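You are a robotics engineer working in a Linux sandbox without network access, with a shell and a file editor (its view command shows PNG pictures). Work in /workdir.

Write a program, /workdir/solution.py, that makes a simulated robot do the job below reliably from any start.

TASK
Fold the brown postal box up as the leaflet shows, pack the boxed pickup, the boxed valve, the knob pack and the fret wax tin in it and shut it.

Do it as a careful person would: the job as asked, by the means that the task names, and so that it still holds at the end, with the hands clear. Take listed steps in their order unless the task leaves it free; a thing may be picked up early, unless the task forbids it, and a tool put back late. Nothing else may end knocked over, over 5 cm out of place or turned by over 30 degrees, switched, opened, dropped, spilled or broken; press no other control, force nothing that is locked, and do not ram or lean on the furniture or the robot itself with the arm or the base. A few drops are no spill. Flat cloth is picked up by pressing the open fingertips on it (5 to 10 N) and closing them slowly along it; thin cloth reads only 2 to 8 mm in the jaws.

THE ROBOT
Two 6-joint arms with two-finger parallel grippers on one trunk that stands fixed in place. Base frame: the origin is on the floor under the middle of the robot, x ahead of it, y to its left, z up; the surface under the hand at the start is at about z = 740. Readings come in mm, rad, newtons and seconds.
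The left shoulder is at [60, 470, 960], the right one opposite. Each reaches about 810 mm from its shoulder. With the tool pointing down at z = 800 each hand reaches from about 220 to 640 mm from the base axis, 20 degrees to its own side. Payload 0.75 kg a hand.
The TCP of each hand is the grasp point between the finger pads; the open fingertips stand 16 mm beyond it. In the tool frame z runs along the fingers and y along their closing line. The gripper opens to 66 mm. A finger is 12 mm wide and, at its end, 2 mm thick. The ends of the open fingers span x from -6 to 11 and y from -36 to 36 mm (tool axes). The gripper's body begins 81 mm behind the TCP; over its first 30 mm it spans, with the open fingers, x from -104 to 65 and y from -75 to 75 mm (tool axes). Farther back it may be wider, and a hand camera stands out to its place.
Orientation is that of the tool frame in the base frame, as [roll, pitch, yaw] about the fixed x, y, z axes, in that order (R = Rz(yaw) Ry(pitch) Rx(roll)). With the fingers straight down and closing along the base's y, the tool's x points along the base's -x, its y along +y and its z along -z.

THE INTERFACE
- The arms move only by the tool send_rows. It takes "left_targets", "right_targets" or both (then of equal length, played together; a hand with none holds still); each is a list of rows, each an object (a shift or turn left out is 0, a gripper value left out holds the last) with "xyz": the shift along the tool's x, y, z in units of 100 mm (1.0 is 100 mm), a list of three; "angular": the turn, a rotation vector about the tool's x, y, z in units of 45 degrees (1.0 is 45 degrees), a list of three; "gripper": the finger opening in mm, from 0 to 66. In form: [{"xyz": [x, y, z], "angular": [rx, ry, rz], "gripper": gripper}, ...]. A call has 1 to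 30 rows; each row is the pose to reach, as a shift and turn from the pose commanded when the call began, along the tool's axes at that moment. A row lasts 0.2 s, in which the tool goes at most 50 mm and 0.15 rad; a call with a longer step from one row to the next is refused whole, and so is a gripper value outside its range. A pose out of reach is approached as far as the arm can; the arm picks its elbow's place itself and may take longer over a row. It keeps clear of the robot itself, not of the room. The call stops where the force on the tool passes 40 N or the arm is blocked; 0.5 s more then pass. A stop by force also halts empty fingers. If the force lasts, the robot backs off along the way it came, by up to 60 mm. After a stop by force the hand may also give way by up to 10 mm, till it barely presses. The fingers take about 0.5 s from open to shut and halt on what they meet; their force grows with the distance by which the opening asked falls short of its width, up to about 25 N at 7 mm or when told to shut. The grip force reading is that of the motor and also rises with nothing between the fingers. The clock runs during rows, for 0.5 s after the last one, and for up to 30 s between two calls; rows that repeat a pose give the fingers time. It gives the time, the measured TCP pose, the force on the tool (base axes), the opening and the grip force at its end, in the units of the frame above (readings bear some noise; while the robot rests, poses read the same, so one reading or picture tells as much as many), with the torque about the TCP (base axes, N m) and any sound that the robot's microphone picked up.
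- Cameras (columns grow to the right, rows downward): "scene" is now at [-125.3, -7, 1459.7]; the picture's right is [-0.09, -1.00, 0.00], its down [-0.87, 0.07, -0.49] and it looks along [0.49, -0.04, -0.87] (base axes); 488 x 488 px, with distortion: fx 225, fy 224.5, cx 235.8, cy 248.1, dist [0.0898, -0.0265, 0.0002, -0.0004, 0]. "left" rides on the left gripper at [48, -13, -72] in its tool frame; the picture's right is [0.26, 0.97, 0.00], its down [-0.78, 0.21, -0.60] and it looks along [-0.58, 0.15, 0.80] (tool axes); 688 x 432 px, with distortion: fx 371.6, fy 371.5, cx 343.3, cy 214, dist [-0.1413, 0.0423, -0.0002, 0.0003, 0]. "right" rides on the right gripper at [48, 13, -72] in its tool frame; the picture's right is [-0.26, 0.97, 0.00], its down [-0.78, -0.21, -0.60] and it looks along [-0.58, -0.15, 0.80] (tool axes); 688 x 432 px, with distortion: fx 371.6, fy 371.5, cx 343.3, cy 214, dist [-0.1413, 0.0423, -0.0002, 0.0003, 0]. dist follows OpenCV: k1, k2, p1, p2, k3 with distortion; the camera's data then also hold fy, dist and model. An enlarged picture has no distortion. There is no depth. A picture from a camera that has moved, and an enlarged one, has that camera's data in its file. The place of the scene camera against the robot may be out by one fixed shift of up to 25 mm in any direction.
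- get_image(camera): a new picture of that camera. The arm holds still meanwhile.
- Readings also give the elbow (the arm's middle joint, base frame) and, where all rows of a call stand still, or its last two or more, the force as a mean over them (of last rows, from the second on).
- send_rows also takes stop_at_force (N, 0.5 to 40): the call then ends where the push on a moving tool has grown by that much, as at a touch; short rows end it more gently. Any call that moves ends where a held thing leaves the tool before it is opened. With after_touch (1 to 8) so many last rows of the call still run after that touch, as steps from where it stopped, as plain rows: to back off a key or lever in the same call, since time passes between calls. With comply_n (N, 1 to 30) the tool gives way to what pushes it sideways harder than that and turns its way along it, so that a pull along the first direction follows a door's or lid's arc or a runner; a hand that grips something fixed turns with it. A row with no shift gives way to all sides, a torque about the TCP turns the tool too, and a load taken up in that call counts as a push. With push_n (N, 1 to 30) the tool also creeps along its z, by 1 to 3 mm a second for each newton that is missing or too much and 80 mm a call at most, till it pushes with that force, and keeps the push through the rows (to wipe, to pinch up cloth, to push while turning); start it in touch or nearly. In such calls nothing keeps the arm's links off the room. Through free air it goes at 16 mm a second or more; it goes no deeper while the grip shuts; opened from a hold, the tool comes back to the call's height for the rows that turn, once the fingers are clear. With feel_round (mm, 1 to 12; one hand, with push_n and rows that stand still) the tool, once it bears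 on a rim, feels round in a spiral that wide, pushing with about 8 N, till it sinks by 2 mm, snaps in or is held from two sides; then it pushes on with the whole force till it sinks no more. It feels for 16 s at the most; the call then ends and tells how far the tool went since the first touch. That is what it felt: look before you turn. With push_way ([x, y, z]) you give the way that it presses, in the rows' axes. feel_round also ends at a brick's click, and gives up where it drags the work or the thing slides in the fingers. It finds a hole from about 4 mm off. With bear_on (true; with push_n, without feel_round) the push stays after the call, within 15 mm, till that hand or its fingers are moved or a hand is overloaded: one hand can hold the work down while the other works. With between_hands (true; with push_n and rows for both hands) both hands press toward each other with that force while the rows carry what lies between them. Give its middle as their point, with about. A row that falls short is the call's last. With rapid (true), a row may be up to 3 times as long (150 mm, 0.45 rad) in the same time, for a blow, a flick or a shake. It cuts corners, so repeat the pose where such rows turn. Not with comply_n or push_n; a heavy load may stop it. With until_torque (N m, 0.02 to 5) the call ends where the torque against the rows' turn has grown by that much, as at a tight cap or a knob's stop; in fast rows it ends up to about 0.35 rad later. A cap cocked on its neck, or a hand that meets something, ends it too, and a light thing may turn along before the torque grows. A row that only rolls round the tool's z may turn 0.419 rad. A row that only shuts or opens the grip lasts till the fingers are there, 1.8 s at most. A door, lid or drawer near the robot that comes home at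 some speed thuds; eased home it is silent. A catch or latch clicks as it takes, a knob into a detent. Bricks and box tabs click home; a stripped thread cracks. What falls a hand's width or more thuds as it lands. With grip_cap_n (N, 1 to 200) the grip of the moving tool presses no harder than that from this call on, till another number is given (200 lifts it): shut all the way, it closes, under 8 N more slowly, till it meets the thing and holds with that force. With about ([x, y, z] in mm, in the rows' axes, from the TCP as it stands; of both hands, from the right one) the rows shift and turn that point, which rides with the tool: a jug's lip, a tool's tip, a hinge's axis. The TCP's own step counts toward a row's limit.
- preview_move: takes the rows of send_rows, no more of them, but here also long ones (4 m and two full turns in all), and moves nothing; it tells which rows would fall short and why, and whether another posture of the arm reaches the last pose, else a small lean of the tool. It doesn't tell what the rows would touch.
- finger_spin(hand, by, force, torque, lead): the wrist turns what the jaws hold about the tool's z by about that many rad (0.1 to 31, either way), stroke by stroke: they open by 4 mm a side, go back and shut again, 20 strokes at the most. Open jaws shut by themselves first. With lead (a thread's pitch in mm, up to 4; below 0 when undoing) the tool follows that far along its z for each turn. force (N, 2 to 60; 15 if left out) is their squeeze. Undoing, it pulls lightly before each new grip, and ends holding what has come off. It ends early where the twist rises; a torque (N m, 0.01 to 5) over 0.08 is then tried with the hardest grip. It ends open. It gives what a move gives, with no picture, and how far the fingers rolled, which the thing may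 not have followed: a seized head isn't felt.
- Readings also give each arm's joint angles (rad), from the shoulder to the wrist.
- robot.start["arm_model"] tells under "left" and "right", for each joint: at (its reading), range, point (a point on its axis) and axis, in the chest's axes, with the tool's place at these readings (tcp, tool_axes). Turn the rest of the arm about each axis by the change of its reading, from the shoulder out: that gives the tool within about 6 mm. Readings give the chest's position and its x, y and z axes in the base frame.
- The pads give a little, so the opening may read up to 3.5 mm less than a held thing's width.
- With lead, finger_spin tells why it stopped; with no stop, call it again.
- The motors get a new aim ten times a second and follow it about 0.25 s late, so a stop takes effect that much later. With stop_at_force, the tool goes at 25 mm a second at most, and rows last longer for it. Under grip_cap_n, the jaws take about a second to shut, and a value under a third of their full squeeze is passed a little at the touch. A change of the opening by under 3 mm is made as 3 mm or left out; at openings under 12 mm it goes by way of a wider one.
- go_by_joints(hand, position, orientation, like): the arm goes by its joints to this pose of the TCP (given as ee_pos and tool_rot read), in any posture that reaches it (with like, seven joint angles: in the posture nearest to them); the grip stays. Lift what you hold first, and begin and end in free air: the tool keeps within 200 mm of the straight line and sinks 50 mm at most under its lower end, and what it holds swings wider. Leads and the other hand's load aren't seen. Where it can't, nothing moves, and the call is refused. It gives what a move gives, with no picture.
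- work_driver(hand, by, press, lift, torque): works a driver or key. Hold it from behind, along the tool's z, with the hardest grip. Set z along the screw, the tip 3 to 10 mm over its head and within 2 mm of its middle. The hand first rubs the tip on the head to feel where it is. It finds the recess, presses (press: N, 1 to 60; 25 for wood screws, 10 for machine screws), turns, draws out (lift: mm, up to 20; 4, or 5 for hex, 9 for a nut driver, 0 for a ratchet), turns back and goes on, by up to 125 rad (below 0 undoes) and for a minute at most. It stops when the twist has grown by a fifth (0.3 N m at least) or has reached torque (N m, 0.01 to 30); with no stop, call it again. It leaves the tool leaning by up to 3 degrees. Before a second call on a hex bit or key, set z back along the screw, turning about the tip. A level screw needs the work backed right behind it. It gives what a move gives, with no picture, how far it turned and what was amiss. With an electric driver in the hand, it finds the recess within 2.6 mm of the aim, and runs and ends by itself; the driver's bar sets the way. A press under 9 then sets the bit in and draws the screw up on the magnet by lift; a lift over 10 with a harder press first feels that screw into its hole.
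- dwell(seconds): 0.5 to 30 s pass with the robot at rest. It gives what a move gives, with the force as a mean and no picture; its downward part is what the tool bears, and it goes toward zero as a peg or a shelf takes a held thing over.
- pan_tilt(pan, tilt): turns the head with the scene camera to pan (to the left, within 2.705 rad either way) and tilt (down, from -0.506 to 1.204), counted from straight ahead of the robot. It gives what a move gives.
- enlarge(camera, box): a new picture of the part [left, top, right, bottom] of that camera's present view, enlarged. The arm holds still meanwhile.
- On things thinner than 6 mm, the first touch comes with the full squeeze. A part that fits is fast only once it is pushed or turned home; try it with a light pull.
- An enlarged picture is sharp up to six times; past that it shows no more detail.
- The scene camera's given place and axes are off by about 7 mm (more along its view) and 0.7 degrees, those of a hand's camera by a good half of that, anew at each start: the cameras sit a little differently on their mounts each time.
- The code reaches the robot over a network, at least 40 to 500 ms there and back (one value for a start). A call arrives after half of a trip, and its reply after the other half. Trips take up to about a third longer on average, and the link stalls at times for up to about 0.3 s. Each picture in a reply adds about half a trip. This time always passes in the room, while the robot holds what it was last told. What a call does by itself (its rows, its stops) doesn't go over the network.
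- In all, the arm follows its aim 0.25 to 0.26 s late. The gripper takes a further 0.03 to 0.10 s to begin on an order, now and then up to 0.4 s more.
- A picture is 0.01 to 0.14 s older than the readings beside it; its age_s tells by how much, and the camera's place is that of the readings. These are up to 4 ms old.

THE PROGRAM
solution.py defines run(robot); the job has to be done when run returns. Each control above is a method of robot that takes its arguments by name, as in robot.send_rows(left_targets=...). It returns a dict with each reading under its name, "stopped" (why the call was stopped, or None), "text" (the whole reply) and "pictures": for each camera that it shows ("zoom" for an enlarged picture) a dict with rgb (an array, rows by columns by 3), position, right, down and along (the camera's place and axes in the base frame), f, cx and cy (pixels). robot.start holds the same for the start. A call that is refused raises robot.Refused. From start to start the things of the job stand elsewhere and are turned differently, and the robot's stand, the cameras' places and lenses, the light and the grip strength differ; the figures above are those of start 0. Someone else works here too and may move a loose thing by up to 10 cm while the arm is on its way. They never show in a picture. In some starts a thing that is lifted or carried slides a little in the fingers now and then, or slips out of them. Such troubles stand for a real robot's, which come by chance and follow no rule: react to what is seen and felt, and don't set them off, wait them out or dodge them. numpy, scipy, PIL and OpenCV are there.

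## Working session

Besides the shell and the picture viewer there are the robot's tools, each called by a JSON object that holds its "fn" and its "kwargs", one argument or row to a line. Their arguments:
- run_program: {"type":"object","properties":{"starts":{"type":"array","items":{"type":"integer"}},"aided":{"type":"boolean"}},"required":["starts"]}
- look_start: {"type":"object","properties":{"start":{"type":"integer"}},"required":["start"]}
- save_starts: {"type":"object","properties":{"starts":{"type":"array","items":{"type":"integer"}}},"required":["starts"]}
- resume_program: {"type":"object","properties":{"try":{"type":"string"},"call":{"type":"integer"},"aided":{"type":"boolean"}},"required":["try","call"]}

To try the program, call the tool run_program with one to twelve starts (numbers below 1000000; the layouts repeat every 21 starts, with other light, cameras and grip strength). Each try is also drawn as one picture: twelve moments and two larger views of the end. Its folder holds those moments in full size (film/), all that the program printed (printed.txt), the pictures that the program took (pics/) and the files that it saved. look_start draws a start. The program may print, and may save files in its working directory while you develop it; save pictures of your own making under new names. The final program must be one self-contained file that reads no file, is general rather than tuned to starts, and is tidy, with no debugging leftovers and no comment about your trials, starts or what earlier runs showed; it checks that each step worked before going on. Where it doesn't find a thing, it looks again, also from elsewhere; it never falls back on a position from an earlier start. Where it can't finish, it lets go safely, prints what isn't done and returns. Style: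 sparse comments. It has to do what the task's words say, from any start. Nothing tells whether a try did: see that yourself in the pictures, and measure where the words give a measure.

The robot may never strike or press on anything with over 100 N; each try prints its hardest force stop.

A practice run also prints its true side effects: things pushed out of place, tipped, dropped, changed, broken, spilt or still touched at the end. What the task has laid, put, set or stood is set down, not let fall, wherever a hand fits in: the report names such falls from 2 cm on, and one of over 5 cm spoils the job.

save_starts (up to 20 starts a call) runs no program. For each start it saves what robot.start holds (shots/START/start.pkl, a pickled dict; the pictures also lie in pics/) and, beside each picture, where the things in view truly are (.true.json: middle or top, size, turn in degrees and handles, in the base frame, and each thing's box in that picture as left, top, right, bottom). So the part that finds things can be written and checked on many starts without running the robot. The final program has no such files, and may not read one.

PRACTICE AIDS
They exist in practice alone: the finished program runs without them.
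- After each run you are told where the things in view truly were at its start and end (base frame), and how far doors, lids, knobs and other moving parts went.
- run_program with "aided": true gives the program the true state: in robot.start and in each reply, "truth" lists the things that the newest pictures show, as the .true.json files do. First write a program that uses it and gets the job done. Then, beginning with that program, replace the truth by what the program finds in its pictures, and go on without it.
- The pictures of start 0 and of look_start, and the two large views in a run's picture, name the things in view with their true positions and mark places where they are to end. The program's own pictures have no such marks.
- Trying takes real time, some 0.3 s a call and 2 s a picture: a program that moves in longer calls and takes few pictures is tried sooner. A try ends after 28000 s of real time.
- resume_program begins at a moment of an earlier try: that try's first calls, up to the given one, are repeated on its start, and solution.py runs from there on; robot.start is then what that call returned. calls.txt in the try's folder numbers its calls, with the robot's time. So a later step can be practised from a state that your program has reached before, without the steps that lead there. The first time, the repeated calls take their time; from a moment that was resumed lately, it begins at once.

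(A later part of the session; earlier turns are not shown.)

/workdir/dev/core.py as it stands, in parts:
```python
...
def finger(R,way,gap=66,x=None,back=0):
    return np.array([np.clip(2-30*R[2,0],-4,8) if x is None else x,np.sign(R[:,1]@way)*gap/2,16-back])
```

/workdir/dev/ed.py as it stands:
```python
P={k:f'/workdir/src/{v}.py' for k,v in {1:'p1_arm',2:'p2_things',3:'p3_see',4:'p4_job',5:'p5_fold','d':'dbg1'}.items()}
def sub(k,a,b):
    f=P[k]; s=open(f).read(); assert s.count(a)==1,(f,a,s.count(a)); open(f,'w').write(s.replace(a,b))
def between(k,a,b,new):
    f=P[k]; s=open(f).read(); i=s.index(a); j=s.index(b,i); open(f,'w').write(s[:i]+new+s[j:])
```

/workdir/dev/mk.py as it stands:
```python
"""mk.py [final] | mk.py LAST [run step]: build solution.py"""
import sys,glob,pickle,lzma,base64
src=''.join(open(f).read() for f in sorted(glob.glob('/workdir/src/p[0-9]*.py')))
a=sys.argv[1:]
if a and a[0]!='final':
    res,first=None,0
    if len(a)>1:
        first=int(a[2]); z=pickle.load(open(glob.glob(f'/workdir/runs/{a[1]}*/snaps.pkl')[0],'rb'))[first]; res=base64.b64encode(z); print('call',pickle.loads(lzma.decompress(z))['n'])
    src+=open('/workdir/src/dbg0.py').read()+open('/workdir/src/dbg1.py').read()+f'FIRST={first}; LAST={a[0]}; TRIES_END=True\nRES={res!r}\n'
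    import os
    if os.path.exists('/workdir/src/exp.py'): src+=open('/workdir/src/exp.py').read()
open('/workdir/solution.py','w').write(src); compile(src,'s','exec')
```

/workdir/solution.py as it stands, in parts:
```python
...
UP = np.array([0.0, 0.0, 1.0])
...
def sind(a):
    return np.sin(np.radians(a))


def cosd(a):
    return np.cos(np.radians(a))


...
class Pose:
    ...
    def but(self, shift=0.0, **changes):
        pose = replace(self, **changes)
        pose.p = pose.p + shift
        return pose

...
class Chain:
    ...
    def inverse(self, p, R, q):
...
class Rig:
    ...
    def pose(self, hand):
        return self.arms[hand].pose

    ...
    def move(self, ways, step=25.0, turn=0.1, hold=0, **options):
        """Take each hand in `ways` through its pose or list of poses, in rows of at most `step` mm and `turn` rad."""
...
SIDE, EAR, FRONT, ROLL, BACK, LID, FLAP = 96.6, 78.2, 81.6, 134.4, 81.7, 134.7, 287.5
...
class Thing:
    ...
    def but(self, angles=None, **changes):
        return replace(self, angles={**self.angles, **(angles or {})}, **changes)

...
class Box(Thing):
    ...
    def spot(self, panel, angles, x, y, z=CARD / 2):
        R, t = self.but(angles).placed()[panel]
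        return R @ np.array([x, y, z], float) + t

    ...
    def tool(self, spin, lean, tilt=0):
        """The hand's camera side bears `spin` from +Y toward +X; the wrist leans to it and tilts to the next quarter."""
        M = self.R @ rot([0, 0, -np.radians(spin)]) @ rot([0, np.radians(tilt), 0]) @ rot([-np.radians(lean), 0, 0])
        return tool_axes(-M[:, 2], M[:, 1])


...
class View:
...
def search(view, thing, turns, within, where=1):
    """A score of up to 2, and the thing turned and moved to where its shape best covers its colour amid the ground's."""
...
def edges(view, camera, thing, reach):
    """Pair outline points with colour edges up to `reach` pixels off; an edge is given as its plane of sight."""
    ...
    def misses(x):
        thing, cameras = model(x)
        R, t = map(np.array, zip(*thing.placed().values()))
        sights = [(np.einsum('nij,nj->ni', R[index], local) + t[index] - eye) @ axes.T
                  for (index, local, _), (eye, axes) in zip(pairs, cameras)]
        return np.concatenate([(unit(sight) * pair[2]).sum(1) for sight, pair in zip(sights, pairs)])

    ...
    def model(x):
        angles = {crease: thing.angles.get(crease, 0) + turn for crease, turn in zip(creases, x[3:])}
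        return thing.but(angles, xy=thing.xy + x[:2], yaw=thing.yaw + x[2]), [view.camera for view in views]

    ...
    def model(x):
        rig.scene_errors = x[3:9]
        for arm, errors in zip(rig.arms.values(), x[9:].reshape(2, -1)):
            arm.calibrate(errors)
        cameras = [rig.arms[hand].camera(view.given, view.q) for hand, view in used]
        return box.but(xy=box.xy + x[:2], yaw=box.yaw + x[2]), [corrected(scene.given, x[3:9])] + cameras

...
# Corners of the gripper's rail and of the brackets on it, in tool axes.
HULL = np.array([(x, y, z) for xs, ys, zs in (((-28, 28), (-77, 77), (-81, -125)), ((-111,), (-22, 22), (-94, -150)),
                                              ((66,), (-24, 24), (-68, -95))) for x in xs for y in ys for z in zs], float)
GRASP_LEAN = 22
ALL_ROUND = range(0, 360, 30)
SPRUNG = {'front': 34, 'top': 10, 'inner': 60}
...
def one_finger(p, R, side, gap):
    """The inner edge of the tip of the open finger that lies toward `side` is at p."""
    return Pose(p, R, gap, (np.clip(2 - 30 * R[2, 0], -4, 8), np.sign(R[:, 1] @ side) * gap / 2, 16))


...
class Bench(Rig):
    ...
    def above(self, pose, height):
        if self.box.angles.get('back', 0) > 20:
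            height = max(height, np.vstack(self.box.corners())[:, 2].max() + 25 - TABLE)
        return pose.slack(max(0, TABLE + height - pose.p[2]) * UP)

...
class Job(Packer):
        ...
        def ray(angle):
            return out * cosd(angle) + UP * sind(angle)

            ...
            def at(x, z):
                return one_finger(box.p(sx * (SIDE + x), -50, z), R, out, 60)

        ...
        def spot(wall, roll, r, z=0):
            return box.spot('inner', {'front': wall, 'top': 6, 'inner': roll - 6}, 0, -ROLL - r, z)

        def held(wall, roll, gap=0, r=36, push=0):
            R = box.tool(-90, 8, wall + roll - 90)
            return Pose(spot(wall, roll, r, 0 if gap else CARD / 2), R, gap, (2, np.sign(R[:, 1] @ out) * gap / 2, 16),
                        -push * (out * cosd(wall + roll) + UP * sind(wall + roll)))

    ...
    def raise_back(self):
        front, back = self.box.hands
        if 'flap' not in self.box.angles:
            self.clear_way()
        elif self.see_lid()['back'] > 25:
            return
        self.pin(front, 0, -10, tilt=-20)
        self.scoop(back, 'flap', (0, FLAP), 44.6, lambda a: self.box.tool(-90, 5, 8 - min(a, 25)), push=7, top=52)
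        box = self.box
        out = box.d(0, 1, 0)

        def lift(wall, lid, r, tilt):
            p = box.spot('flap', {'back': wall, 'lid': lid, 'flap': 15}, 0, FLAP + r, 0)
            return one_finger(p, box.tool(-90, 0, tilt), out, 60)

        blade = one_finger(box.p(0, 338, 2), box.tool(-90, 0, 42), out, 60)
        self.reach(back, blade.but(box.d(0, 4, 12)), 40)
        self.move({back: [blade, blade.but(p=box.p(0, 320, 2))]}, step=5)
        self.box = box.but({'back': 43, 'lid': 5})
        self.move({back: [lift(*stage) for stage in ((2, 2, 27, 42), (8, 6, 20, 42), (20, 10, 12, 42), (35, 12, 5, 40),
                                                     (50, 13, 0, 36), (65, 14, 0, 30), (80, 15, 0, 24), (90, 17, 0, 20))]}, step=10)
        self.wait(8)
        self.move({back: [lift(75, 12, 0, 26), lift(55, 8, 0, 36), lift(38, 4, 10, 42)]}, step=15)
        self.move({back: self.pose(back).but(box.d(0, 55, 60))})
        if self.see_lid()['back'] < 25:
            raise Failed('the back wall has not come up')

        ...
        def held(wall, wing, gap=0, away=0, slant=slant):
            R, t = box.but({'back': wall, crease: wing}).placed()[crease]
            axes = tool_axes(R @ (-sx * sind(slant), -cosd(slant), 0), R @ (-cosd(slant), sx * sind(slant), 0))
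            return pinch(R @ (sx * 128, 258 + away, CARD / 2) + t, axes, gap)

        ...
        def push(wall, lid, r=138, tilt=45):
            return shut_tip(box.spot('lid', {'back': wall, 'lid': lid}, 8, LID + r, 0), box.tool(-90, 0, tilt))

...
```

```bash
cd /workdir; tail -28 runs/060_start65/log.txt | cut -c1-200; cat src/p3_see.py
```

```text
493   m pin:842<shut:1440 r [-55. -77.  64.] e[1.1 0.9 1.7] g0.0/0 F[-4. -3.  3.]
494   m pin:843<shut:1440 r [-55. -77.  56.] e[-0.1  0.9 -1. ] g0.0/0 F[-4. -2. 12.]
495 SEE pin:844<shut:1440 [410.1 -25.2] -0.3 err[8.7 0.6] 0.2 back=0 lid=0(2) 
496   m reach:757<shut:1455 l [  0. 302. 100.] e[1.3 0.5 0.1] g40.0/40 F[ 7. -3. -2.]
497   m reach:758<shut:1455 l [  0. 302.  70.] e[0.9 1.  0.4] g40.0/40 F[2. 0. 3.]
498   m shut:1456<logged:1606 l [  0. 295.  37.] e[-2.4  0.3 -1.4] g40.0/40 F[-4.  2.  3.]
499   m shut:1457<logged:1606 l [  0. 295.  37.] e[-3.3 -2.3 -2. ] g1.9/0 F[-2. -0.  3.]
500   m shut:1459<logged:1606 l [  0. 198. 183.] e[-0.  -0.1 -3.1] g1.9/0 F[-7. 11. -2.]
501   m shut:1461<logged:1606 l [  0. 269. 145.] e[-1.5 -0.2 -0.7] g29.8/30 F[-1.  0. -4.]
502   m reach:757<shut:1462 l [  8. 329. 136.] e[ 0.2  0.1 -0.2] g0.0/0 F[ 1. -1.  2.]
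503   m reach:758<shut:1462 l [  8. 329.  17.] e[ 0.6 -0.   0.5] g0.0/0 F[-5. -0.  3.]
505   m shut:1464<logged:1606 l [  8. -34. 131.] e[ 0.3  0.7 -2.7] g0.0/0 F[-7.  9.  2.]
506   m shut:1466<logged:1606 r [ -45. -105.   78.] e[ 0.7 -0.1 -1. ] g0.0/0 F[ 4.  3. -6.]
507   m shut:1469<logged:1606 r [-45. -92.  88.] e[1.3 0.7 1.1] g0.0/0 F[-0. -0. -5.] l [  8. -46. 110.] e[-0.2  0.8 -2.7] g0.0/0 F[-9. 10.  1.]
508   m shut:1469<logged:1606 r [-45. -78.  86.] e[1.5 0.4 0.7] g0.0/0 F[-5. -4.  3.] l [  8. -47. 107.] e[-1.1 -0.4 -2.3] g0.0/0 F[-6.  9.  3.]
509   m shut:1469<logged:1606 r [-45. -66.  83.] e[ 1.9 -0.3  0.4] g0.0/0 F[-5. -4.  3.] l [  8. -48. 105.] e[-1.  -1.1 -1.5] g0.0/0 F[-7.  9.  2.]
510   m shut:1469<logged:1606 r [-45. -66.  74.] e[2.  0.6 0.7] g0.0/0 F[-4. -4.  4.] l [  8. -51.  94.] e[-0.4 -1.1 -1.7] g0.0/0 F[-8. 10.  2.]
511   m shut:1469<logged:1606 r [-45. -68.  65.] e[2.5 0.3 2. ] g0.0/0 F[ 2. -1.  3.] l [  8. -54.  82.] e[-1.2 -1.  -0.9] g0.0/0 F[-7.  9.  3.]
512   m shut:1471<logged:1606 r [ -45. -130.   80.] e[0.8 0.2 0.4] g0.0/0 F[ 5.  3. -6.]
513   m shut:1472<logged:1606 l [  8. -57.  66.] e[-1.7 -0.1 -1.9] g0.0/0 F[-7.  9.  3.]
514   m shut:1476<logged:1606 l [  8. -57.  53.] e[-1.4 -1.1 -3. ] g0.0/0 F[-2.  2.  4.]
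515   m shut:1476<logged:1606 l [  8. -57.  53.] e[-1.8 -1.2 -4.8] g0.0/0 F[-3.  4.  7.]
517   m shut:1478<logged:1606 l [  8. -43. 114.] e[-0.7  0.5 -3.7] g0.0/0 F[  8. -11.  -2.]
518   m swing:761<aside:770 l [  8. -43. 120.] e[-0.2  1.1 -3. ] g0.0/0 F[ 0. -1. -4.]
520   m swing:761<aside:770 r [ -45. -130.  120.] e[1.  0.1 0.9] g0.0/0 F[ 0.  1. -5.]
523 SEE lid_gap:1485<shut:1481 [410.2 -22.7] -1.2 err[8.2 0.7] 0.2 back=87 lid=90 
523 END t=1251
524 truth back=88

# ---------------------------------------------------------------- sight

MAT, BROWN, GREY, YELLOW, ORANGE, TEAL, WHITE, DARK, UNSEEN = range(9)
# Red and green less blue, as parts of the three colours' sum. Warm colours pale in a bright picture.
TINTS = np.array([(-0.145, -0.065), (0.155, 0.09), (0, 0.01), (0.4, 0.32), (0.42, 0.16), (-0.15, 0.025),
                  (0.25, 0.135), (0.24, 0.21), (0.32, 0.115), (-0.22, 0.005)], np.float32)
COLOURS = np.array([MAT, BROWN, GREY, YELLOW, ORANGE, TEAL, BROWN, YELLOW, ORANGE, TEAL], np.uint8)
CELL = 2.0
GRID = np.stack(np.meshgrid(np.arange(100, 950, CELL), np.arange(-720, 720, CELL), [TABLE]), -1)[:, :, 0]
SCENE_ERRORS = np.repeat([20.0, 0.015], 3)


def corrected(camera, errors):
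    return camera[0] + errors[:3], camera[1] @ rot(errors[3:]).T


def sample(image, pixels, outside):
    index = np.moveaxis(pixels[..., ::-1], -1, 0)
    return map_coordinates(image, index, order=int(image.dtype == np.float32), cval=outside)


def cells(points):
    return (points[..., :2] - GRID[0, 0, :2]) / CELL


def cast(points, eye):
    """Where the lines of sight through these points meet the table."""
    return eye + (points - eye) * (eye[2] - TABLE) / np.maximum(eye[2] - points[..., 2:], 10)


def raster(solids):
    image = np.zeros(GRID.shape[:2], np.uint8)
    for points in solids:
        cv2.fillConvexPoly(image, cv2.convexHull((cells(points) * 16).astype(np.int32)), 1, shift=4)
    return image


def shadow(thing, eye):
    return raster([cast(corners, eye) for corners in thing.corners()])


def mat_colour(tint, light):
    """The tint and brightness of the mat among these pixels: the commonest colour near the bluest."""
    blue = (tint[:, 0] < -0.02) & (tint[:, 1] < 0.005) & (light > 90)
    if blue.sum() < 200:
        return TINTS[MAT], 250
    middle = np.median(tint[blue & (tint[:, 1] <= np.percentile(tint[blue, 1], 25))], 0)
    for _ in range(4):
        off = np.abs(tint - middle).max(1)
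        near = blue & (off < off[blue].min() + 0.04)
        middle = np.median(tint[near], 0)
    return middle, np.median(light[near])


class View:
    """A picture sorted into colours. A camera is its place and a matrix with the rows right, down and along."""

    def __init__(self, picture, q=None):
        self.picture, self.q, self.f = picture, q, picture['f']
        self.camera = self.given = np.array(picture['position']), np.array([picture[k] for k in ('right', 'down', 'along')])
        rgb = cv2.GaussianBlur(picture['rgb'].astype(np.float32), (0, 0), 0.8)
        light, self.shade = rgb.sum(-1), np.log(picture['rgb'].sum(-1, dtype=np.float32) + 30)
        self.tint = (rgb[..., :2] - rgb[..., 2:]) / (light[..., None] + 30)
        mat_tint, mat_light = mat_colour(self.tint[::3, ::3].reshape(-1, 2), light[::3, ::3].ravel())
        tinge = 0.6 * (mat_tint - TINTS[MAT])
        self.tint -= tinge
        tints = np.vstack([mat_tint - tinge, TINTS[1:]])
        self.labels = COLOURS[((self.tint[..., None, :] - tints) ** 2).sum(-1).argmin(-1)]
        self.labels[(self.labels == GREY) & (light > 1.35 * mat_light)] = WHITE
        self.labels[light < 0.3 * mat_light] = DARK

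    def project(self, points, camera):
        seen, lens = (points - camera[0]) @ camera[1].T, self.picture
        x, y = np.moveaxis(seen[..., :2] / np.maximum(seen[..., 2:], 1), -1, 0)
        k1, k2, p1, p2, k3 = lens.get('dist', np.zeros(5))
        r2 = np.minimum(x * x + y * y, 2.5)
        k = 1 + r2 * (k1 + r2 * (k2 + r2 * k3))
        x, y = x * k + 2 * p1 * x * y + p2 * (r2 + 2 * x * x), y * k + p1 * (r2 + 2 * y * y) + 2 * p2 * x * y
        pixels = np.stack([self.f * x + lens['cx'], lens.get('fy', self.f) * y + lens['cy']], -1)
        return np.where(seen[..., 2:] > 20, pixels, -1e3)

    def flat(self):
        """The colours as a map of the table."""
        return sample(self.labels, self.project(GRID, self.camera), UNSEEN)

    def evidence(self, thing, doubtful=0.0):
        """A map with 1 for the thing's colour, -1 for the ground's and `doubtful` for what may hide either."""
        worth = np.full(UNSEEN + 1, doubtful, np.float32)
        worth[list(thing.grounds)], worth[thing.tints[0]], worth[UNSEEN] = -1, 1, 0
        return worth[self.flat()]


def search(view, thing, turns, within, where=1):
    """A score of up to 2, and the thing turned and moved to where its shape best covers its colour amid the ground's."""
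    evidence, best = np.minimum(view.evidence(thing), where), (-np.inf, thing)
    for turn in turns:
        turned = thing.but(yaw=thing.yaw + np.radians(turn))
        inside = shadow(turned, view.camera[0])
        if not inside.any():
            continue
        around = cv2.dilate(inside, np.ones((15, 15), np.uint8)) - cv2.dilate(inside, np.ones((3, 3), np.uint8))
        x, y, w, h = cv2.boundingRect(inside + around)
        pattern = (inside / inside.sum() - around / around.sum())[y:y + h, x:x + w].astype(np.float32)
        corner = np.maximum(np.array([x, y]) - int(within / CELL), 0)
        part = evidence[corner[1]:y + h + int(within / CELL), corner[0]:x + w + int(within / CELL)]
        _, score, _, at = cv2.minMaxLoc(cv2.matchTemplate(part, pattern, cv2.TM_CCORR))
        if score > best[0]:
            best = score, turned.but(xy=thing.xy + (corner + at - (x, y)) * CELL)
    return best


def outline(thing, eye):
    """Points of the thing's outline as seen from the eye: part, place on it, place, direction and outward normal."""
    found = []
    for index, (name, (R, t)) in enumerate(thing.placed().items()):
        part = thing.parts[name]
        (points, along, out), local_eye = part.rim, (eye - t) @ R
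        sight = points - local_eye
        points = points - np.outer(np.sign(sight[:, 2] * (sight * out).sum(1)), UP * part.thick / 2)
        normal = unit(np.cross(points - local_eye, along))
        normal *= np.sign(((points - part.middle) * normal).sum(1, keepdims=True))
        found.append((np.full(len(points), index), points, points @ R.T + t, along @ R.T, normal @ R.T))
    found = [np.concatenate(column) for column in zip(*found)]
    bare = sample(shadow(thing, eye), cells(cast(found[2] + 3.5 * found[4], eye)), 1) == 0
    return [column[bare] for column in found]


def edges(view, camera, thing, reach):
    """Pair outline points with colour edges up to `reach` pixels off; an edge is given as its plane of sight."""
    eye, axes = camera
    index, local, points, along, normal = outline(thing, eye)
    pixel = normal * np.linalg.norm(points - eye, axis=1, keepdims=True) / view.f
    offsets = np.arange(-reach - 4, reach + 4.1, 0.5)
    pixels = view.project(points[:, None] + pixel[:, None] * offsets[:, None], camera)
    labels = sample(view.labels, pixels, UNSEEN)
    tint = np.stack([sample(view.tint[..., i], pixels, 0) for i in (0, 1)], -1)
    change = np.maximum(((tint[:, 7:-9] - tint[:, 9:-7]) * unit(tint[:, :-16] - tint[:, 16:] + 1e-6)).sum(-1), 0)
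    offsets = offsets[8:-8]
    fitting = np.isin(labels[:, :-16], thing.tints) & np.isin(labels[:, 16:], thing.grounds)
    merit = change * fitting / (1 + (offsets / reach) ** 2)
    near = np.clip(merit.argmax(1)[:, None] + np.arange(-4, 5), 0, len(offsets) - 1)
    weight = np.take_along_axis(change, near, 1) ** 2 + 1e-12
    seen = points + pixel * ((weight * offsets[near]).sum(1) / weight.sum(1))[:, None]
    good = merit.max(1) > 0.008
    return index[good], local[good], view.f * unit(np.cross(seen - eye, along))[good] @ axes.T


def adjust(model, views, spread, reaches, x=None):
    """Fit x, where model(x) gives a thing and the views' cameras, to the edges. Gives x, its deviation and the misses."""
    def misses(x):
        thing, cameras = model(x)
        R, t = map(np.array, zip(*thing.placed().values()))
        sights = [(np.einsum('nij,nj->ni', R[index], local) + t[index] - eye) @ axes.T
                  for (index, local, _), (eye, axes) in zip(pairs, cameras)]
        return np.concatenate([(unit(sight) * pair[2]).sum(1) for sight, pair in zip(sights, pairs)])

    x = np.zeros(len(spread)) if x is None else x
    for reach in reaches:
        thing, cameras = model(x)
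        pairs = [edges(view, camera, thing, reach) for view, camera in zip(views, cameras)]
        miss, scale = misses(x), max(0.6, reach / 5)
        J = np.stack([(misses(x + step) - miss) / step.sum() for step in np.diag(spread * 1e-3)], 1)
        step = np.zeros(len(x))
        for _ in range(8):
            weight = 1 / (1 + ((miss + J @ step) / scale) ** 2) ** 1.5 / scale ** 2 / 6
            H = J.T @ (J * weight[:, None]) + np.diag(spread ** -2.0)
            step = -np.linalg.solve(H, J.T @ (weight * miss) + x / spread ** 2)
        x = x + step
    return x, np.sqrt(np.diag(np.linalg.inv(H))), np.abs(misses(x))


def fit(views, thing, creases=(), reaches=(12, 8, 5, 3, 3)):
    """The thing as seen with these creases free, and the deviation of its place."""
    def model(x):
        angles = {crease: thing.angles.get(crease, 0) + turn for crease, turn in zip(creases, x[3:])}
        return thing.but(angles, xy=thing.xy + x[:2], yaw=thing.yaw + x[2]), [view.camera for view in views]

    x, deviation, _ = adjust(model, views, np.r_[10, 10, 0.1, [6] * len(creases)], reaches)
    return model(x)[0], deviation[:2].max()


def best_angle(views, box, crease, angles):
    """The angle of a crease at which the box covers most card and least mat; in doubt, the one expected."""
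    maps = [(view.evidence(box, -0.3), view.camera[0]) for view in views]

    def cover(angle):
        folded = box.but({crease: angle})
        covered = sum((evidence * shadow(folded, eye)).sum() for evidence, eye in maps)
        return covered - abs(angle - box.angles.get(crease, 0))

    return max([box.angles.get(crease, 0), *angles], key=cover)


def fluted_angle(views, box, crease):
    """The angle of a side, ear or wing at which the corrugation shows along its outer edge; None if at none."""
    x, y, _ = box.parts[crease].corners.T
    ends, angles = y[abs(x) == abs(x).max()], range(-50, 120)
    along = np.arange(ends.min() + 3, ends.max() - 1, 0.5)
    edge = np.stack(np.broadcast_arrays(x[abs(x).argmax()], along, CARD / 2), -1)
    points = np.array([edge @ R.T + t for R, t in (box.but({crease: angle}).placed()[crease] for angle in angles)])
    shade = np.array([sample(view.shade, view.project(points, view.camera), 0) for view in views])
    ripple = np.clip(shade - gaussian_filter1d(shade, 8), -0.4, 0.4) @ np.exp(2j * np.pi * along / FLUTE)
    strength = np.linalg.norm(ripple, axis=0) / np.sqrt(len(along))
    return angles[strength.argmax()] if strength.max() > 0.85 else None


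def calibrate(rig, box, scene, views):
    """Fit the errors of the scene camera and both arms to pictures of the flat blank; gives the blank and the fit's share."""
    def model(x):
        rig.scene_errors = x[3:9]
        for arm, errors in zip(rig.arms.values(), x[9:].reshape(2, -1)):
            arm.calibrate(errors)
        cameras = [rig.arms[hand].camera(view.given, view.q) for hand, view in used]
        return box.but(xy=box.xy + x[:2], yaw=box.yaw + x[2]), [corrected(scene.given, x[3:9])] + cameras

    spread, x = np.r_[50, 50, 0.1, SCENE_ERRORS, ARM_ERRORS, ARM_ERRORS], None
    for count, reaches in ((1, (90, 70, 50, 35, 25)), (3, (50, 35, 25, 15, 10)), (None, (30, 20, 12, 8, 5, 4, 3))):
        used = [(hand, view) for hand in HANDS for view in views[hand][:count]]
        x, _, miss = adjust(model, [scene] + [view for _, view in used], spread, reaches, x)
    return model(x)[0], np.mean(miss < 1)
```

```bash
cd /workdir/dev; python3 mk.py final; cd ..; python3 -m pyflakes solution.py 2>&1 | head; python3 - <<'EOF'
import ast,re,collections
src=open('/workdir/solution.py').read()
tree=ast.parse(src)
print('lines',src.count('\n'),'max len',max(map(len,src.splitlines())), 'over120',sum(len(l)>120 for l in src.splitlines()))
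words=collections.Counter(re.findall(r'[A-Za-z_]\w*',src))
for n in ast.walk(tree):
    if isinstance(n,(ast.FunctionDef,ast.ClassDef)) and words[n.name]<2: print('unused def',n.name)
for n in tree.body:
    if isinstance(n,ast.Assign):
        for t in ast.walk(n.targets[0]):
            if isinstance(t,ast.Name) and words[t.id]<2: print('unused const',t.id)
for f in ast.walk(tree):
    if isinstance(f,ast.FunctionDef):
        st={x.id for x in ast.walk(f) if isinstance(x,ast.Name) and isinstance(x.ctx,ast.Store)}|{a.arg for a in f.args.args}
        ld={x.id for x in ast.walk(f) if isinstance(x,ast.Name) and isinstance(x.ctx,ast.Load)}
        for v in st-ld-{'_','self'}: print('unused var',f.name,v)
print([l for l in src.splitlines() if re.search(r'truth|open\(|pickle|debug|imwrite',l)])
print([l.strip() for l in src.splitlines() if '#' in l])
EOF
```

```text
python3.13: No module named pyflakes
lines 1523 max len 137 over120 27
unused def run
[]
['# ---------------------------------------------------------------- arms', "# Likely size of an arm's errors: joint zeros, shift and turn of its base, shift and turn of its camera.", '# ---------------------------------------------------------------- things', '# ---------------------------------------------------------------- sight', "# Red and green less blue, as parts of the three colours' sum. Warm colours pale in a bright picture.", '# ---------------------------------------------------------------- the job', "# Where the box lies for folding its sides and for all later steps: x, and y toward its front wall's hand.", '# Place in box axes, spin, lean and tilt, for a hand whose shoulder lies toward +Y.', "# Corners of the gripper's rail and of the brackets on it, in tool axes.", "# If the hand's camera misses a thing twice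 where the scene camera shows it, the latter is trusted.", '# Pressed onto the table, the strip between the two creases stays flat and the outer crease takes the bend.']
```

```bash
cd /workdir/src; cp ../solution.py ../keep/final_060.py; for f in p*.py; do awk -v f=$f 'length>120{print f":"NR": "$0}' $f; done; cat ../dev/mk.py; cat dbg1.py
```

```text
p1_arm.py:153:         return sag - [0.0037, shoulder, 0.0137, 0.002, 0.0036, 0.006], sag + [0.0027, -0.0012, 0.001, 0.005, 0.0043, 0.003]
p1_arm.py:168:         found = [self.true.inverse(pose.tcp, pose.R, np.array([waist, 0.5, 1.3, 0, 1.2, roll])) for roll in (0, 1.6, -1.6)]
p2_things.py:120:         """The hand's camera side bears `spin` from +Y toward +X; the wrist leans to it and tilts to the next quarter."""
p3_see.py:61:         self.camera = self.given = np.array(picture['position']), np.array([picture[k] for k in ('right', 'down', 'along')])
p3_see.py:95:     """A score of up to 2, and the thing turned and moved to where its shape best covers its colour amid the ground's."""
p3_see.py:150:     """Fit x, where model(x) gives a thing and the views' cameras, to the edges. Gives x, its deviation and the misses."""
p3_see.py:209:     """Fit the errors of the scene camera and both arms to pictures of the flat blank; gives the blank and the fit's share."""
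p4_job.py:14:                                               ((66,), (-24, 24), (-68, -95))) for x in xs for y in ys for z in zs], float)
p4_job.py:140:         """Find the box again and measure creases: `expected` has their new angles, `doubts` angles that they may have."""
p4_job.py:208:         """Poses to move the box by: a pinch on the finished front wall, or else a fingertip of each hand on the card."""
p4_job.py:440:         """A free place for a thing and the fingers. The lid's hand, which has farther to reach, fills the nearer part."""
p4_job.py:441:         plans = {'right': ((48, 10), (4, 20), (-44, 35), (-43, -27)), 'left': ((-48, 10), (-4, 10), (44, -22), (43, 42))}
p5_fold.py:6:         """Lift an edge that lies flat, `radius` from the point `hinge`, by pushing on it with the inside of an open finger."""
p5_fold.py:20:             self.move({hand: [start, start.but(push=-4 * UP), edge.but(push=-4 * UP), edge.but(push=-push * out - 4 * UP)],
p5_fold.py:23:             self.move({hand: [start.but(p=felt + radius * ray(a), R=tool(max(0, a - 7)), push=2 * ray(a + 90) - push * ray(a))
p5_fold.py:26:             self.move({hand: [high.but(p=felt + (radius + 3) * ray(top)), high.but(p=felt + (radius + 9) * ray(top - 5)),
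p5_fold.py:27:                               start.but(p=felt + (radius + 12) * ray(top - 18)), start.but(p=crease + (radius + 9) * ray(8))],
p5_fold.py:52:             way = [at(61, 10)] + [at(53 * cosd(a), 53 * sind(a) - 9.5) for a in (15, 25, 35, 45, 55, 65)] if angle < 65 else [at(38, 42)]
p5_fold.py:79:                 return one_finger(box.spot(crease, {crease: a}, sx * (SIDE + z), sy * (EAR + r), -off), R, side * out, gap)
p5_fold.py:118:         """Lift the front edge and break the inner wall's crease between the fingers, so that it rolls when it is pushed."""
p5_fold.py:138:             self.move({front: [blade.but(p=spot(*stage)) for stage in lift] + [held(84, 31, 50, 42), held(84, 31, 14)]}, step=8)
p5_fold.py:168:             return one_finger(box.spot('front', {'front': wall}, 60, -FRONT - 50, 0), box.tool(-90, -9, -55), -inward, 45)
p5_fold.py:178:         for stages in ([(87, 8, 62, 40), (87, 10, 82, 28)], [(87, 15, 105, 16), (87, 22, 122, 8), (88, 36, 126, 6), (89, 55, 118, 6)]):
p5_fold.py:185:         """Squeeze the double wall till its tabs stand over their slots, ease the grip and press them home from above."""
p5_fold.py:241:                                                      (50, 13, 0, 36), (65, 14, 0, 30), (80, 15, 0, 24), (90, 17, 0, 20))]}, step=10)
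p5_fold.py:295:         self.move({back: [held((0, 0, a)) for a in (115, 98, 82)] + [held((0, 0, 82), 24, r) for r in (36, 36, 110)]}, step=10)
p5_fold.py:328:         self.move({back: [push(*stage) for stage in ((5, 0), (14, 1), (25, 3), (40, 5), (55, 7), (70, 10), (82, 13), (90, 18),
"""mk.py [final] | mk.py LAST [run step]: build solution.py"""
import sys,glob,pickle,lzma,base64
src=''.join(open(f).read() for f in sorted(glob.glob('/workdir/src/p[0-9]*.py')))
a=sys.argv[1:]
if a and a[0]!='final':
    res,first=None,0
    if len(a)>1:
        first=int(a[2]); z=pickle.load(open(glob.glob(f'/workdir/runs/{a[1]}*/snaps.pkl')[0],'rb'))[first]; res=base64.b64encode(z); print('call',pickle.loads(lzma.decompress(z))['n'])
    src+=open('/workdir/src/dbg0.py').read()+open('/workdir/src/dbg1.py').read()+f'FIRST={first}; LAST={a[0]}; TRIES_END=True\nRES={res!r}\n'
    import os
    if os.path.exists('/workdir/src/exp.py'): src+=open('/workdir/src/exp.py').read()
open('/workdir/solution.py','w').write(src); compile(src,'s','exec')
# ---- debug layer
import sys,pickle,lzma,base64,time,traceback
np.set_printoptions(precision=1,suppress=True,linewidth=190)
class D: n=0; log=open('log.txt','w'); snaps={}; pics=0; T={}
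def say(*a):
    print(D.n,*a,file=D.log); D.log.flush()
def where(depth=2,k=2):
    f=sys._getframe(depth); names=[]
    while f and len(names)<k and f.f_code.co_name not in('<module>','attempt','run'):
        if f.f_code.co_name[0] not in '_<': names.append(f'{f.f_code.co_name}:{f.f_lineno}')
        f=f.f_back
    return '<'.join(names)
def _call(s,name,f=Rig.call,**kw):
    try: r=f(s,name,**kw)
    except Failed as e: say('REFUSED',name,e); raise
    D.n+=1
    if name in('get_image','enlarge'): D.T=truth(r)
    if r.get('stopped'): say('STOPPED',r['stopped'],where(2,4))
    h=re.findall('heard:.*',r['text'])
    if h: say('HEARD',h,where(2,4))
    return r
Rig.call=_call
def _move(s,ways,f=Rig.move,**kw):
    f(s,ways,**kw); o=[]
    for h in ways:
        e=(s.tip(h)-s.pose(h).p)@s.box.R
        if s.pose(h).p[2]<TABLE+200 or np.linalg.norm(e)>6: o.append(f"{h[0]} {s.box.local(s.pose(h).p).round()} e{e} g{s.opening(h):.1f}/{s.pose(h).grip:.0f} F{(np.array(s.last[h+'_ft_force'])@s.box.R).round()}")
    if o: say('  m',where(),*o)
Rig.move=_move
def angs(a,o=None): return ' '.join(f"{nm(k)}={v:.0f}"+(f"({o[k]:.0f})" if o and k in o and abs(o[k]-v)>1.5 else '') for k,v in a.items() if k not in D.job.locked)
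_fit=fit
def fit(views,*a,**k): D.views=views; return _fit(views,*a,**k)
def _see(s,expected=None,doubts=None,hand=None,f=Bench.see_box):
    b0=s.box.but(expected); b=f(s,expected,doubts,hand); t=true_box(D.T) if 'brown postal box' in D.T else None
    if doubts and t:
        st=lambda b:(b.xy,b.yaw,dict(b.angles))
        pickle.dump(dict(where=where(2,3),before=st(b0),after=st(b),true=st(t),doubts=doubts,locked=s.locked,
            views=[(cv2.imencode('.png',v.picture['rgb'])[1],{k:x for k,x in v.picture.items() if k!='rgb'},v.camera) for v in D.views]),open(f'see_{D.n:03d}.pkl','wb'))
    extra={k:v for k,v in t.angles.items() if k not in b.angles and abs(v)>4} if t else {}
    say('SEE',where(),b.xy,f'{np.degrees(b.yaw):.1f}',f'err{b.xy-t.xy} {np.degrees((b.yaw-t.yaw+np.pi)%(2*np.pi)-np.pi):.1f}' if t else '',angs(b.angles,t.angles if t else None),('| '+angs(extra)) if extra else '')
    return b
Bench.see_box=_see
def _find(s,view,name,within=900,f=Packer.find):
    i=f(s,view,name,within); t=D.T.get(name)
    say('FIND',where(),name,None if i is None else f'{i.xy} {np.degrees(i.yaw)%180:.0f}',f"true {np.array(t['centre'])} {t['yaw']%180:.0f}" if t else '')
    return i
Packer.find=_find
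def _probe(s):
    s.overlook(np.vstack(s.box.corners())); t=true_box(D.T); say('PROBE',where(),' '.join(f'{nm(k)}={v:.1f}' for k,v in t.angles.items() if abs(v)>2),[(round(s.last[h+'_grasp_force'],1),round(s.opening(h),1)) for h in HANDS])
Bench.probe=_probe
def dump(j):
    return dict(n=D.n,arms={h:(a.errors,a.q,a.lead,a.command,vars(a.pose)) for h,a in j.arms.items()},model=j.arms['left'].model,models={h:a.model for h,a in j.arms.items()},chest=j.arms['left'].chest,
        se=j.scene_errors,box=(j.box.xy,j.box.yaw,dict(j.box.angles)),items={n:(i.xy,i.yaw) for n,i in j.items.items()},packed=dict(j.packed),locked=j.locked,pinned=j.pinned,
        head=None if j.headroom is None else np.minimum(j.headroom,60).astype(np.uint8),mat=j.mat,scene=j.scene and {k:v for k,v in j.scene.picture.items() if k!='rgb'},
        extra={k:copy.deepcopy(v) for k,v in vars(j).items() if k not in('robot','last','arms','scene','scene_errors','box','items','packed','locked','pinned','headroom','mat')})
def load(robot,s):
    robot.start.setdefault('arm_model',s['models']); robot.start.setdefault('chest position',s['chest'])
    j=Job(robot); D.n=s['n']
    for h,(e,q,lead,cmd,pose) in s['arms'].items():
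        a=j.arms[h]; a.calibrate(e); a.q,a.lead,a.command,a.pose=q,lead,cmd,Pose(**pose)
    j.scene_errors=s['se']; j.box=j.box.but(s['box'][2],xy=s['box'][0],yaw=s['box'][1]); j.items={n:j.items[n].but(xy=v[0],yaw=v[1]) for n,v in s['items'].items()}
    j.packed,j.locked,j.pinned,j.mat=dict(s['packed']),s['locked'],s['pinned'],s['mat']; j.headroom=s['head'].astype(np.float32)
    j.scene=View(dict(s['scene'],rgb=np.zeros((488,488,3),np.uint8))); vars(j).update(s['extra']); return j
def run(robot):
    j=D.job=load(robot,pickle.loads(lzma.decompress(base64.b64decode(RES)))) if RES else Job(robot); steps=j.steps()
    for k,(name,step) in enumerate(steps):
        if k<FIRST: continue
        D.snaps[k]=lzma.compress(pickle.dumps(dump(j))); pickle.dump(D.snaps,open('snaps.pkl','wb'))
        if k>LAST: break
        say('==== STEP',k,name,f"t={j.last['t']:.0f} cpu={time.process_time():.0f}")
        def logged(step=step):
            try: step()
            except Failed as e: say('FAILED',e,'|',' '.join(f'{x.name}:{x.lineno}' for x in traceback.extract_tb(e.__traceback__)[1:] if x.name[0]!='_')); raise
        if not j.attempt(name,logged): print('GAVE UP at',k,name); break
    else: print('ALL DONE')
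    say('END',f"t={j.last['t']:.0f}")
    if LAST<18 or TRIES_END: j.overlook(np.vstack(j.box.corners())+0); say('truth',angs(true_box(D.T).angles) if 'brown postal box' in D.T else '')
```

```bash
cd /workdir/dev; python3 - <<'EOF'
from ed import *
sub(1,"""        return sag - [0.0037, shoulder, 0.0137, 0.002, 0.0036, 0.006], sag + [0.0027, -0.0012, 0.001, 0.005, 0.0043, 0.003]
""","""        return (sag - [0.0037, shoulder, 0.0137, 0.002, 0.0036, 0.006],
                sag + [0.0027, -0.0012, 0.001, 0.005, 0.0043, 0.003])
""")
sub(1,"""        found = [self.true.inverse(pose.tcp, pose.R, np.array([waist, 0.5, 1.3, 0, 1.2, roll])) for roll in (0, 1.6, -1.6)]
""","""        found = [self.true.inverse(pose.tcp, pose.R, np.array([waist, 0.5, 1.3, 0, 1.2, roll]))
                 for roll in (0, 1.6, -1.6)]
""")
sub(2,"""The hand's camera side bears `spin` from +Y toward +X; the wrist leans to it and tilts to the next quarter.""","""The hand's camera side bears `spin` from +Y toward +X; the wrist leans to it and tilts across it.""")
sub(3,"""        self.camera = self.given = np.array(picture['position']), np.array([picture[k] for k in ('right', 'down', 'along')])
""","""        axes = np.array([picture[axis] for axis in ('right', 'down', 'along')])
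        self.camera = self.given = np.array(picture['position']), axes
""")
sub(3,"""A score of up to 2, and the thing turned and moved to where its shape best covers its colour amid the ground's.""","""A score of up to 2, and the thing moved to where its shape best covers its colour amid the ground's.""")
sub(3,"""Fit x, where model(x) gives a thing and the views' cameras, to the edges. Gives x, its deviation and the misses.""","""Fit x to the edges; model(x) gives a thing and the views' cameras. Gives x, its deviation and the misses.""")
sub(3,"""Fit the errors of the scene camera and both arms to pictures of the flat blank; gives the blank and the fit's share.""","""Fit the errors of the scene camera and the arms. Gives the flat blank and the share of its edges that agree.""")
sub(4,"""HULL = np.array([(x, y, z) for xs, ys, zs in (((-28, 28), (-77, 77), (-81, -125)), ((-111,), (-22, 22), (-94, -150)),
                                              ((66,), (-24, 24), (-68, -95))) for x in xs for y in ys for z in zs], float)
""","""HULL = np.array([(x, y, z) for xs, ys, zs in (((-28, 28), (-77, 77), (-81, -125)), ((-111,), (-22, 22), (-94, -150)),
                                              ((66,), (-24, 24), (-68, -95)))
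                 for x in xs for y in ys for z in zs], float)
""")
sub(4,"""Find the box again and measure creases: `expected` has their new angles, `doubts` angles that they may have.""","""Find the box again and measure creases: `expected` has their new angles, `doubts` their possible ones.""")
sub(4,"""Poses to move the box by: a pinch on the finished front wall, or else a fingertip of each hand on the card.""","""Poses to move the box by: a pinch on the finished front wall, or else a fingertip of each hand on it.""")
sub(4,"""A free place for a thing and the fingers. The lid's hand, which has farther to reach, fills the nearer part.""","""A free place for a thing and the fingers. The lid's hand, which reaches farther, fills the nearer part.""")
sub(4,"""(-43, -27)), 'left': (""","""(-43, -27)),
                 'left': (""")
sub(5,"""Lift an edge that lies flat, `radius` from the point `hinge`, by pushing on it with the inside of an open finger.""","""Lift an edge that lies flat, `radius` from `hinge`, by pushing on it with the inside of an open finger.""")
sub(5,"""            self.move({hand: [start, start.but(push=-4 * UP), edge.but(push=-4 * UP), edge.but(push=-push * out - 4 * UP)],
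""","""            down = -4 * UP
            self.move({hand: [start, start.but(push=down), edge.but(push=down), edge.but(push=down - push * out)],
""")
sub(5,"""            self.move({hand: [start.but(p=felt + radius * ray(a), R=tool(max(0, a - 7)), push=2 * ray(a + 90) - push * ray(a))
                              for a in (3, 6, 10, *np.linspace(15, top, 7))]}, step=5, turn=0.06)
""","""            arc = [start.but(p=felt + radius * ray(a), R=tool(max(0, a - 7)), push=2 * ray(a + 90) - push * ray(a))
                   for a in (3, 6, 10, *np.linspace(15, top, 7))]
            self.move({hand: arc}, step=5, turn=0.06)
""")
sub(5,"""            self.move({hand: [high.but(p=felt + (radius + 3) * ray(top)), high.but(p=felt + (radius + 9) * ray(top - 5)),
                              start.but(p=felt + (radius + 12) * ray(top - 18)), start.but(p=crease + (radius + 9) * ray(8))],
                       other: pin}, step=8, turn=0.06)
""","""            away = [high.but(p=felt + (radius + 3) * ray(top)), high.but(p=felt + (radius + 9) * ray(top - 5)),
                    start.but(p=felt + (radius + 12) * ray(top - 18)), start.but(p=crease + (radius + 9) * ray(8))]
            self.move({hand: away, other: pin}, step=8, turn=0.06)
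""")
sub(5,"""            way = [at(61, 10)] + [at(53 * cosd(a), 53 * sind(a) - 9.5) for a in (15, 25, 35, 45, 55, 65)] if angle < 65 else [at(38, 42)]
""","""            from_below = [at(61, 10)] + [at(53 * cosd(a), 53 * sind(a) - 9.5) for a in (15, 25, 35, 45, 55, 65)]
            way = from_below if angle < 65 else [at(38, 42)]
""")
sub(5,"""                return one_finger(box.spot(crease, {crease: a}, sx * (SIDE + z), sy * (EAR + r), -off), R, side * out, gap)
""","""                p = box.spot(crease, {crease: a}, sx * (SIDE + z), sy * (EAR + r), -off)
                return one_finger(p, R, side * out, gap)
""")
sub(5,"""Lift the front edge and break the inner wall's crease between the fingers, so that it rolls when it is pushed.""","""Lift the front edge and break the inner wall's crease between the fingers, so that it rolls when pushed.""")
sub(5,"""            self.move({front: [blade.but(p=spot(*stage)) for stage in lift] + [held(84, 31, 50, 42), held(84, 31, 14)]}, step=8)
""","""            way = [blade.but(p=spot(*stage)) for stage in lift]
            self.move({front: way + [held(84, 31, 50, 42), held(84, 31, 14)]}, step=8)
""")
sub(5,"""            return one_finger(box.spot('front', {'front': wall}, 60, -FRONT - 50, 0), box.tool(-90, -9, -55), -inward, 45)
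""","""            p = box.spot('front', {'front': wall}, 60, -FRONT - 50, 0)
            return one_finger(p, box.tool(-90, -9, -55), -inward, 45)
""")
sub(5,"""(87, 10, 82, 28)], [(87, 15""","""(87, 10, 82, 28)],
                       [(87, 15""")
sub(5,"""Squeeze the double wall till its tabs stand over their slots, ease the grip and press them home from above.""","""Squeeze the double wall till its tabs stand over their slots, ease the grip and press them home.""")
sub(5,"""        self.move({back: [lift(*stage) for stage in ((2, 2, 27, 42), (8, 6, 20, 42), (20, 10, 12, 42), (35, 12, 5, 40),
                                                     (50, 13, 0, 36), (65, 14, 0, 30), (80, 15, 0, 24), (90, 17, 0, 20))]}, step=10)
""","""        stages = ((2, 2, 27, 42), (8, 6, 20, 42), (20, 10, 12, 42), (35, 12, 5, 40),
                  (50, 13, 0, 36), (65, 14, 0, 30), (80, 15, 0, 24), (90, 17, 0, 20))
        self.move({back: [lift(*stage) for stage in stages]}, step=10)
""")
sub(5,"""        self.move({back: [held((0, 0, a)) for a in (115, 98, 82)] + [held((0, 0, 82), 24, r) for r in (36, 36, 110)]}, step=10)
""","""        ease = [held((0, 0, a)) for a in (115, 98, 82)]
        self.move({back: ease + [held((0, 0, 82), 24, r) for r in (36, 36, 110)]}, step=10)
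""")
sub(5,"""        self.move({back: [push(*stage) for stage in ((5, 0), (14, 1), (25, 3), (40, 5), (55, 7), (70, 10), (82, 13), (90, 18),
                                                     (91, 28), (91, 38), (91, 48), (91, 56))]}, step=10, hold=1)
""","""        stages = ((5, 0), (14, 1), (25, 3), (40, 5), (55, 7), (70, 10), (82, 13), (90, 18),
                  (91, 28), (91, 38), (91, 48), (91, 56))
        self.move({back: [push(*stage) for stage in stages]}, step=10, hold=1)
""")
EOF
cp ../keep/final_060.py ../solution.py; timeout 280 python3 fake2.py 3 | sed -E 's/:[0-9]{3,4}//g' > /tmp/a.txt
python3 mk.py final; timeout 280 python3 fake2.py 3 | sed -E 's/:[0-9]{3,4}//g' > /tmp/b.txt; diff /tmp/a.txt /tmp/b.txt && echo same; tail -2 /tmp/b.txt; awk 'length>120' ../solution.py | wc -l; cp ../solution.py ../keep/final_061.py
```

```text
same
The box is folded, packed and shut.
calls 331 rows 2867
0
```

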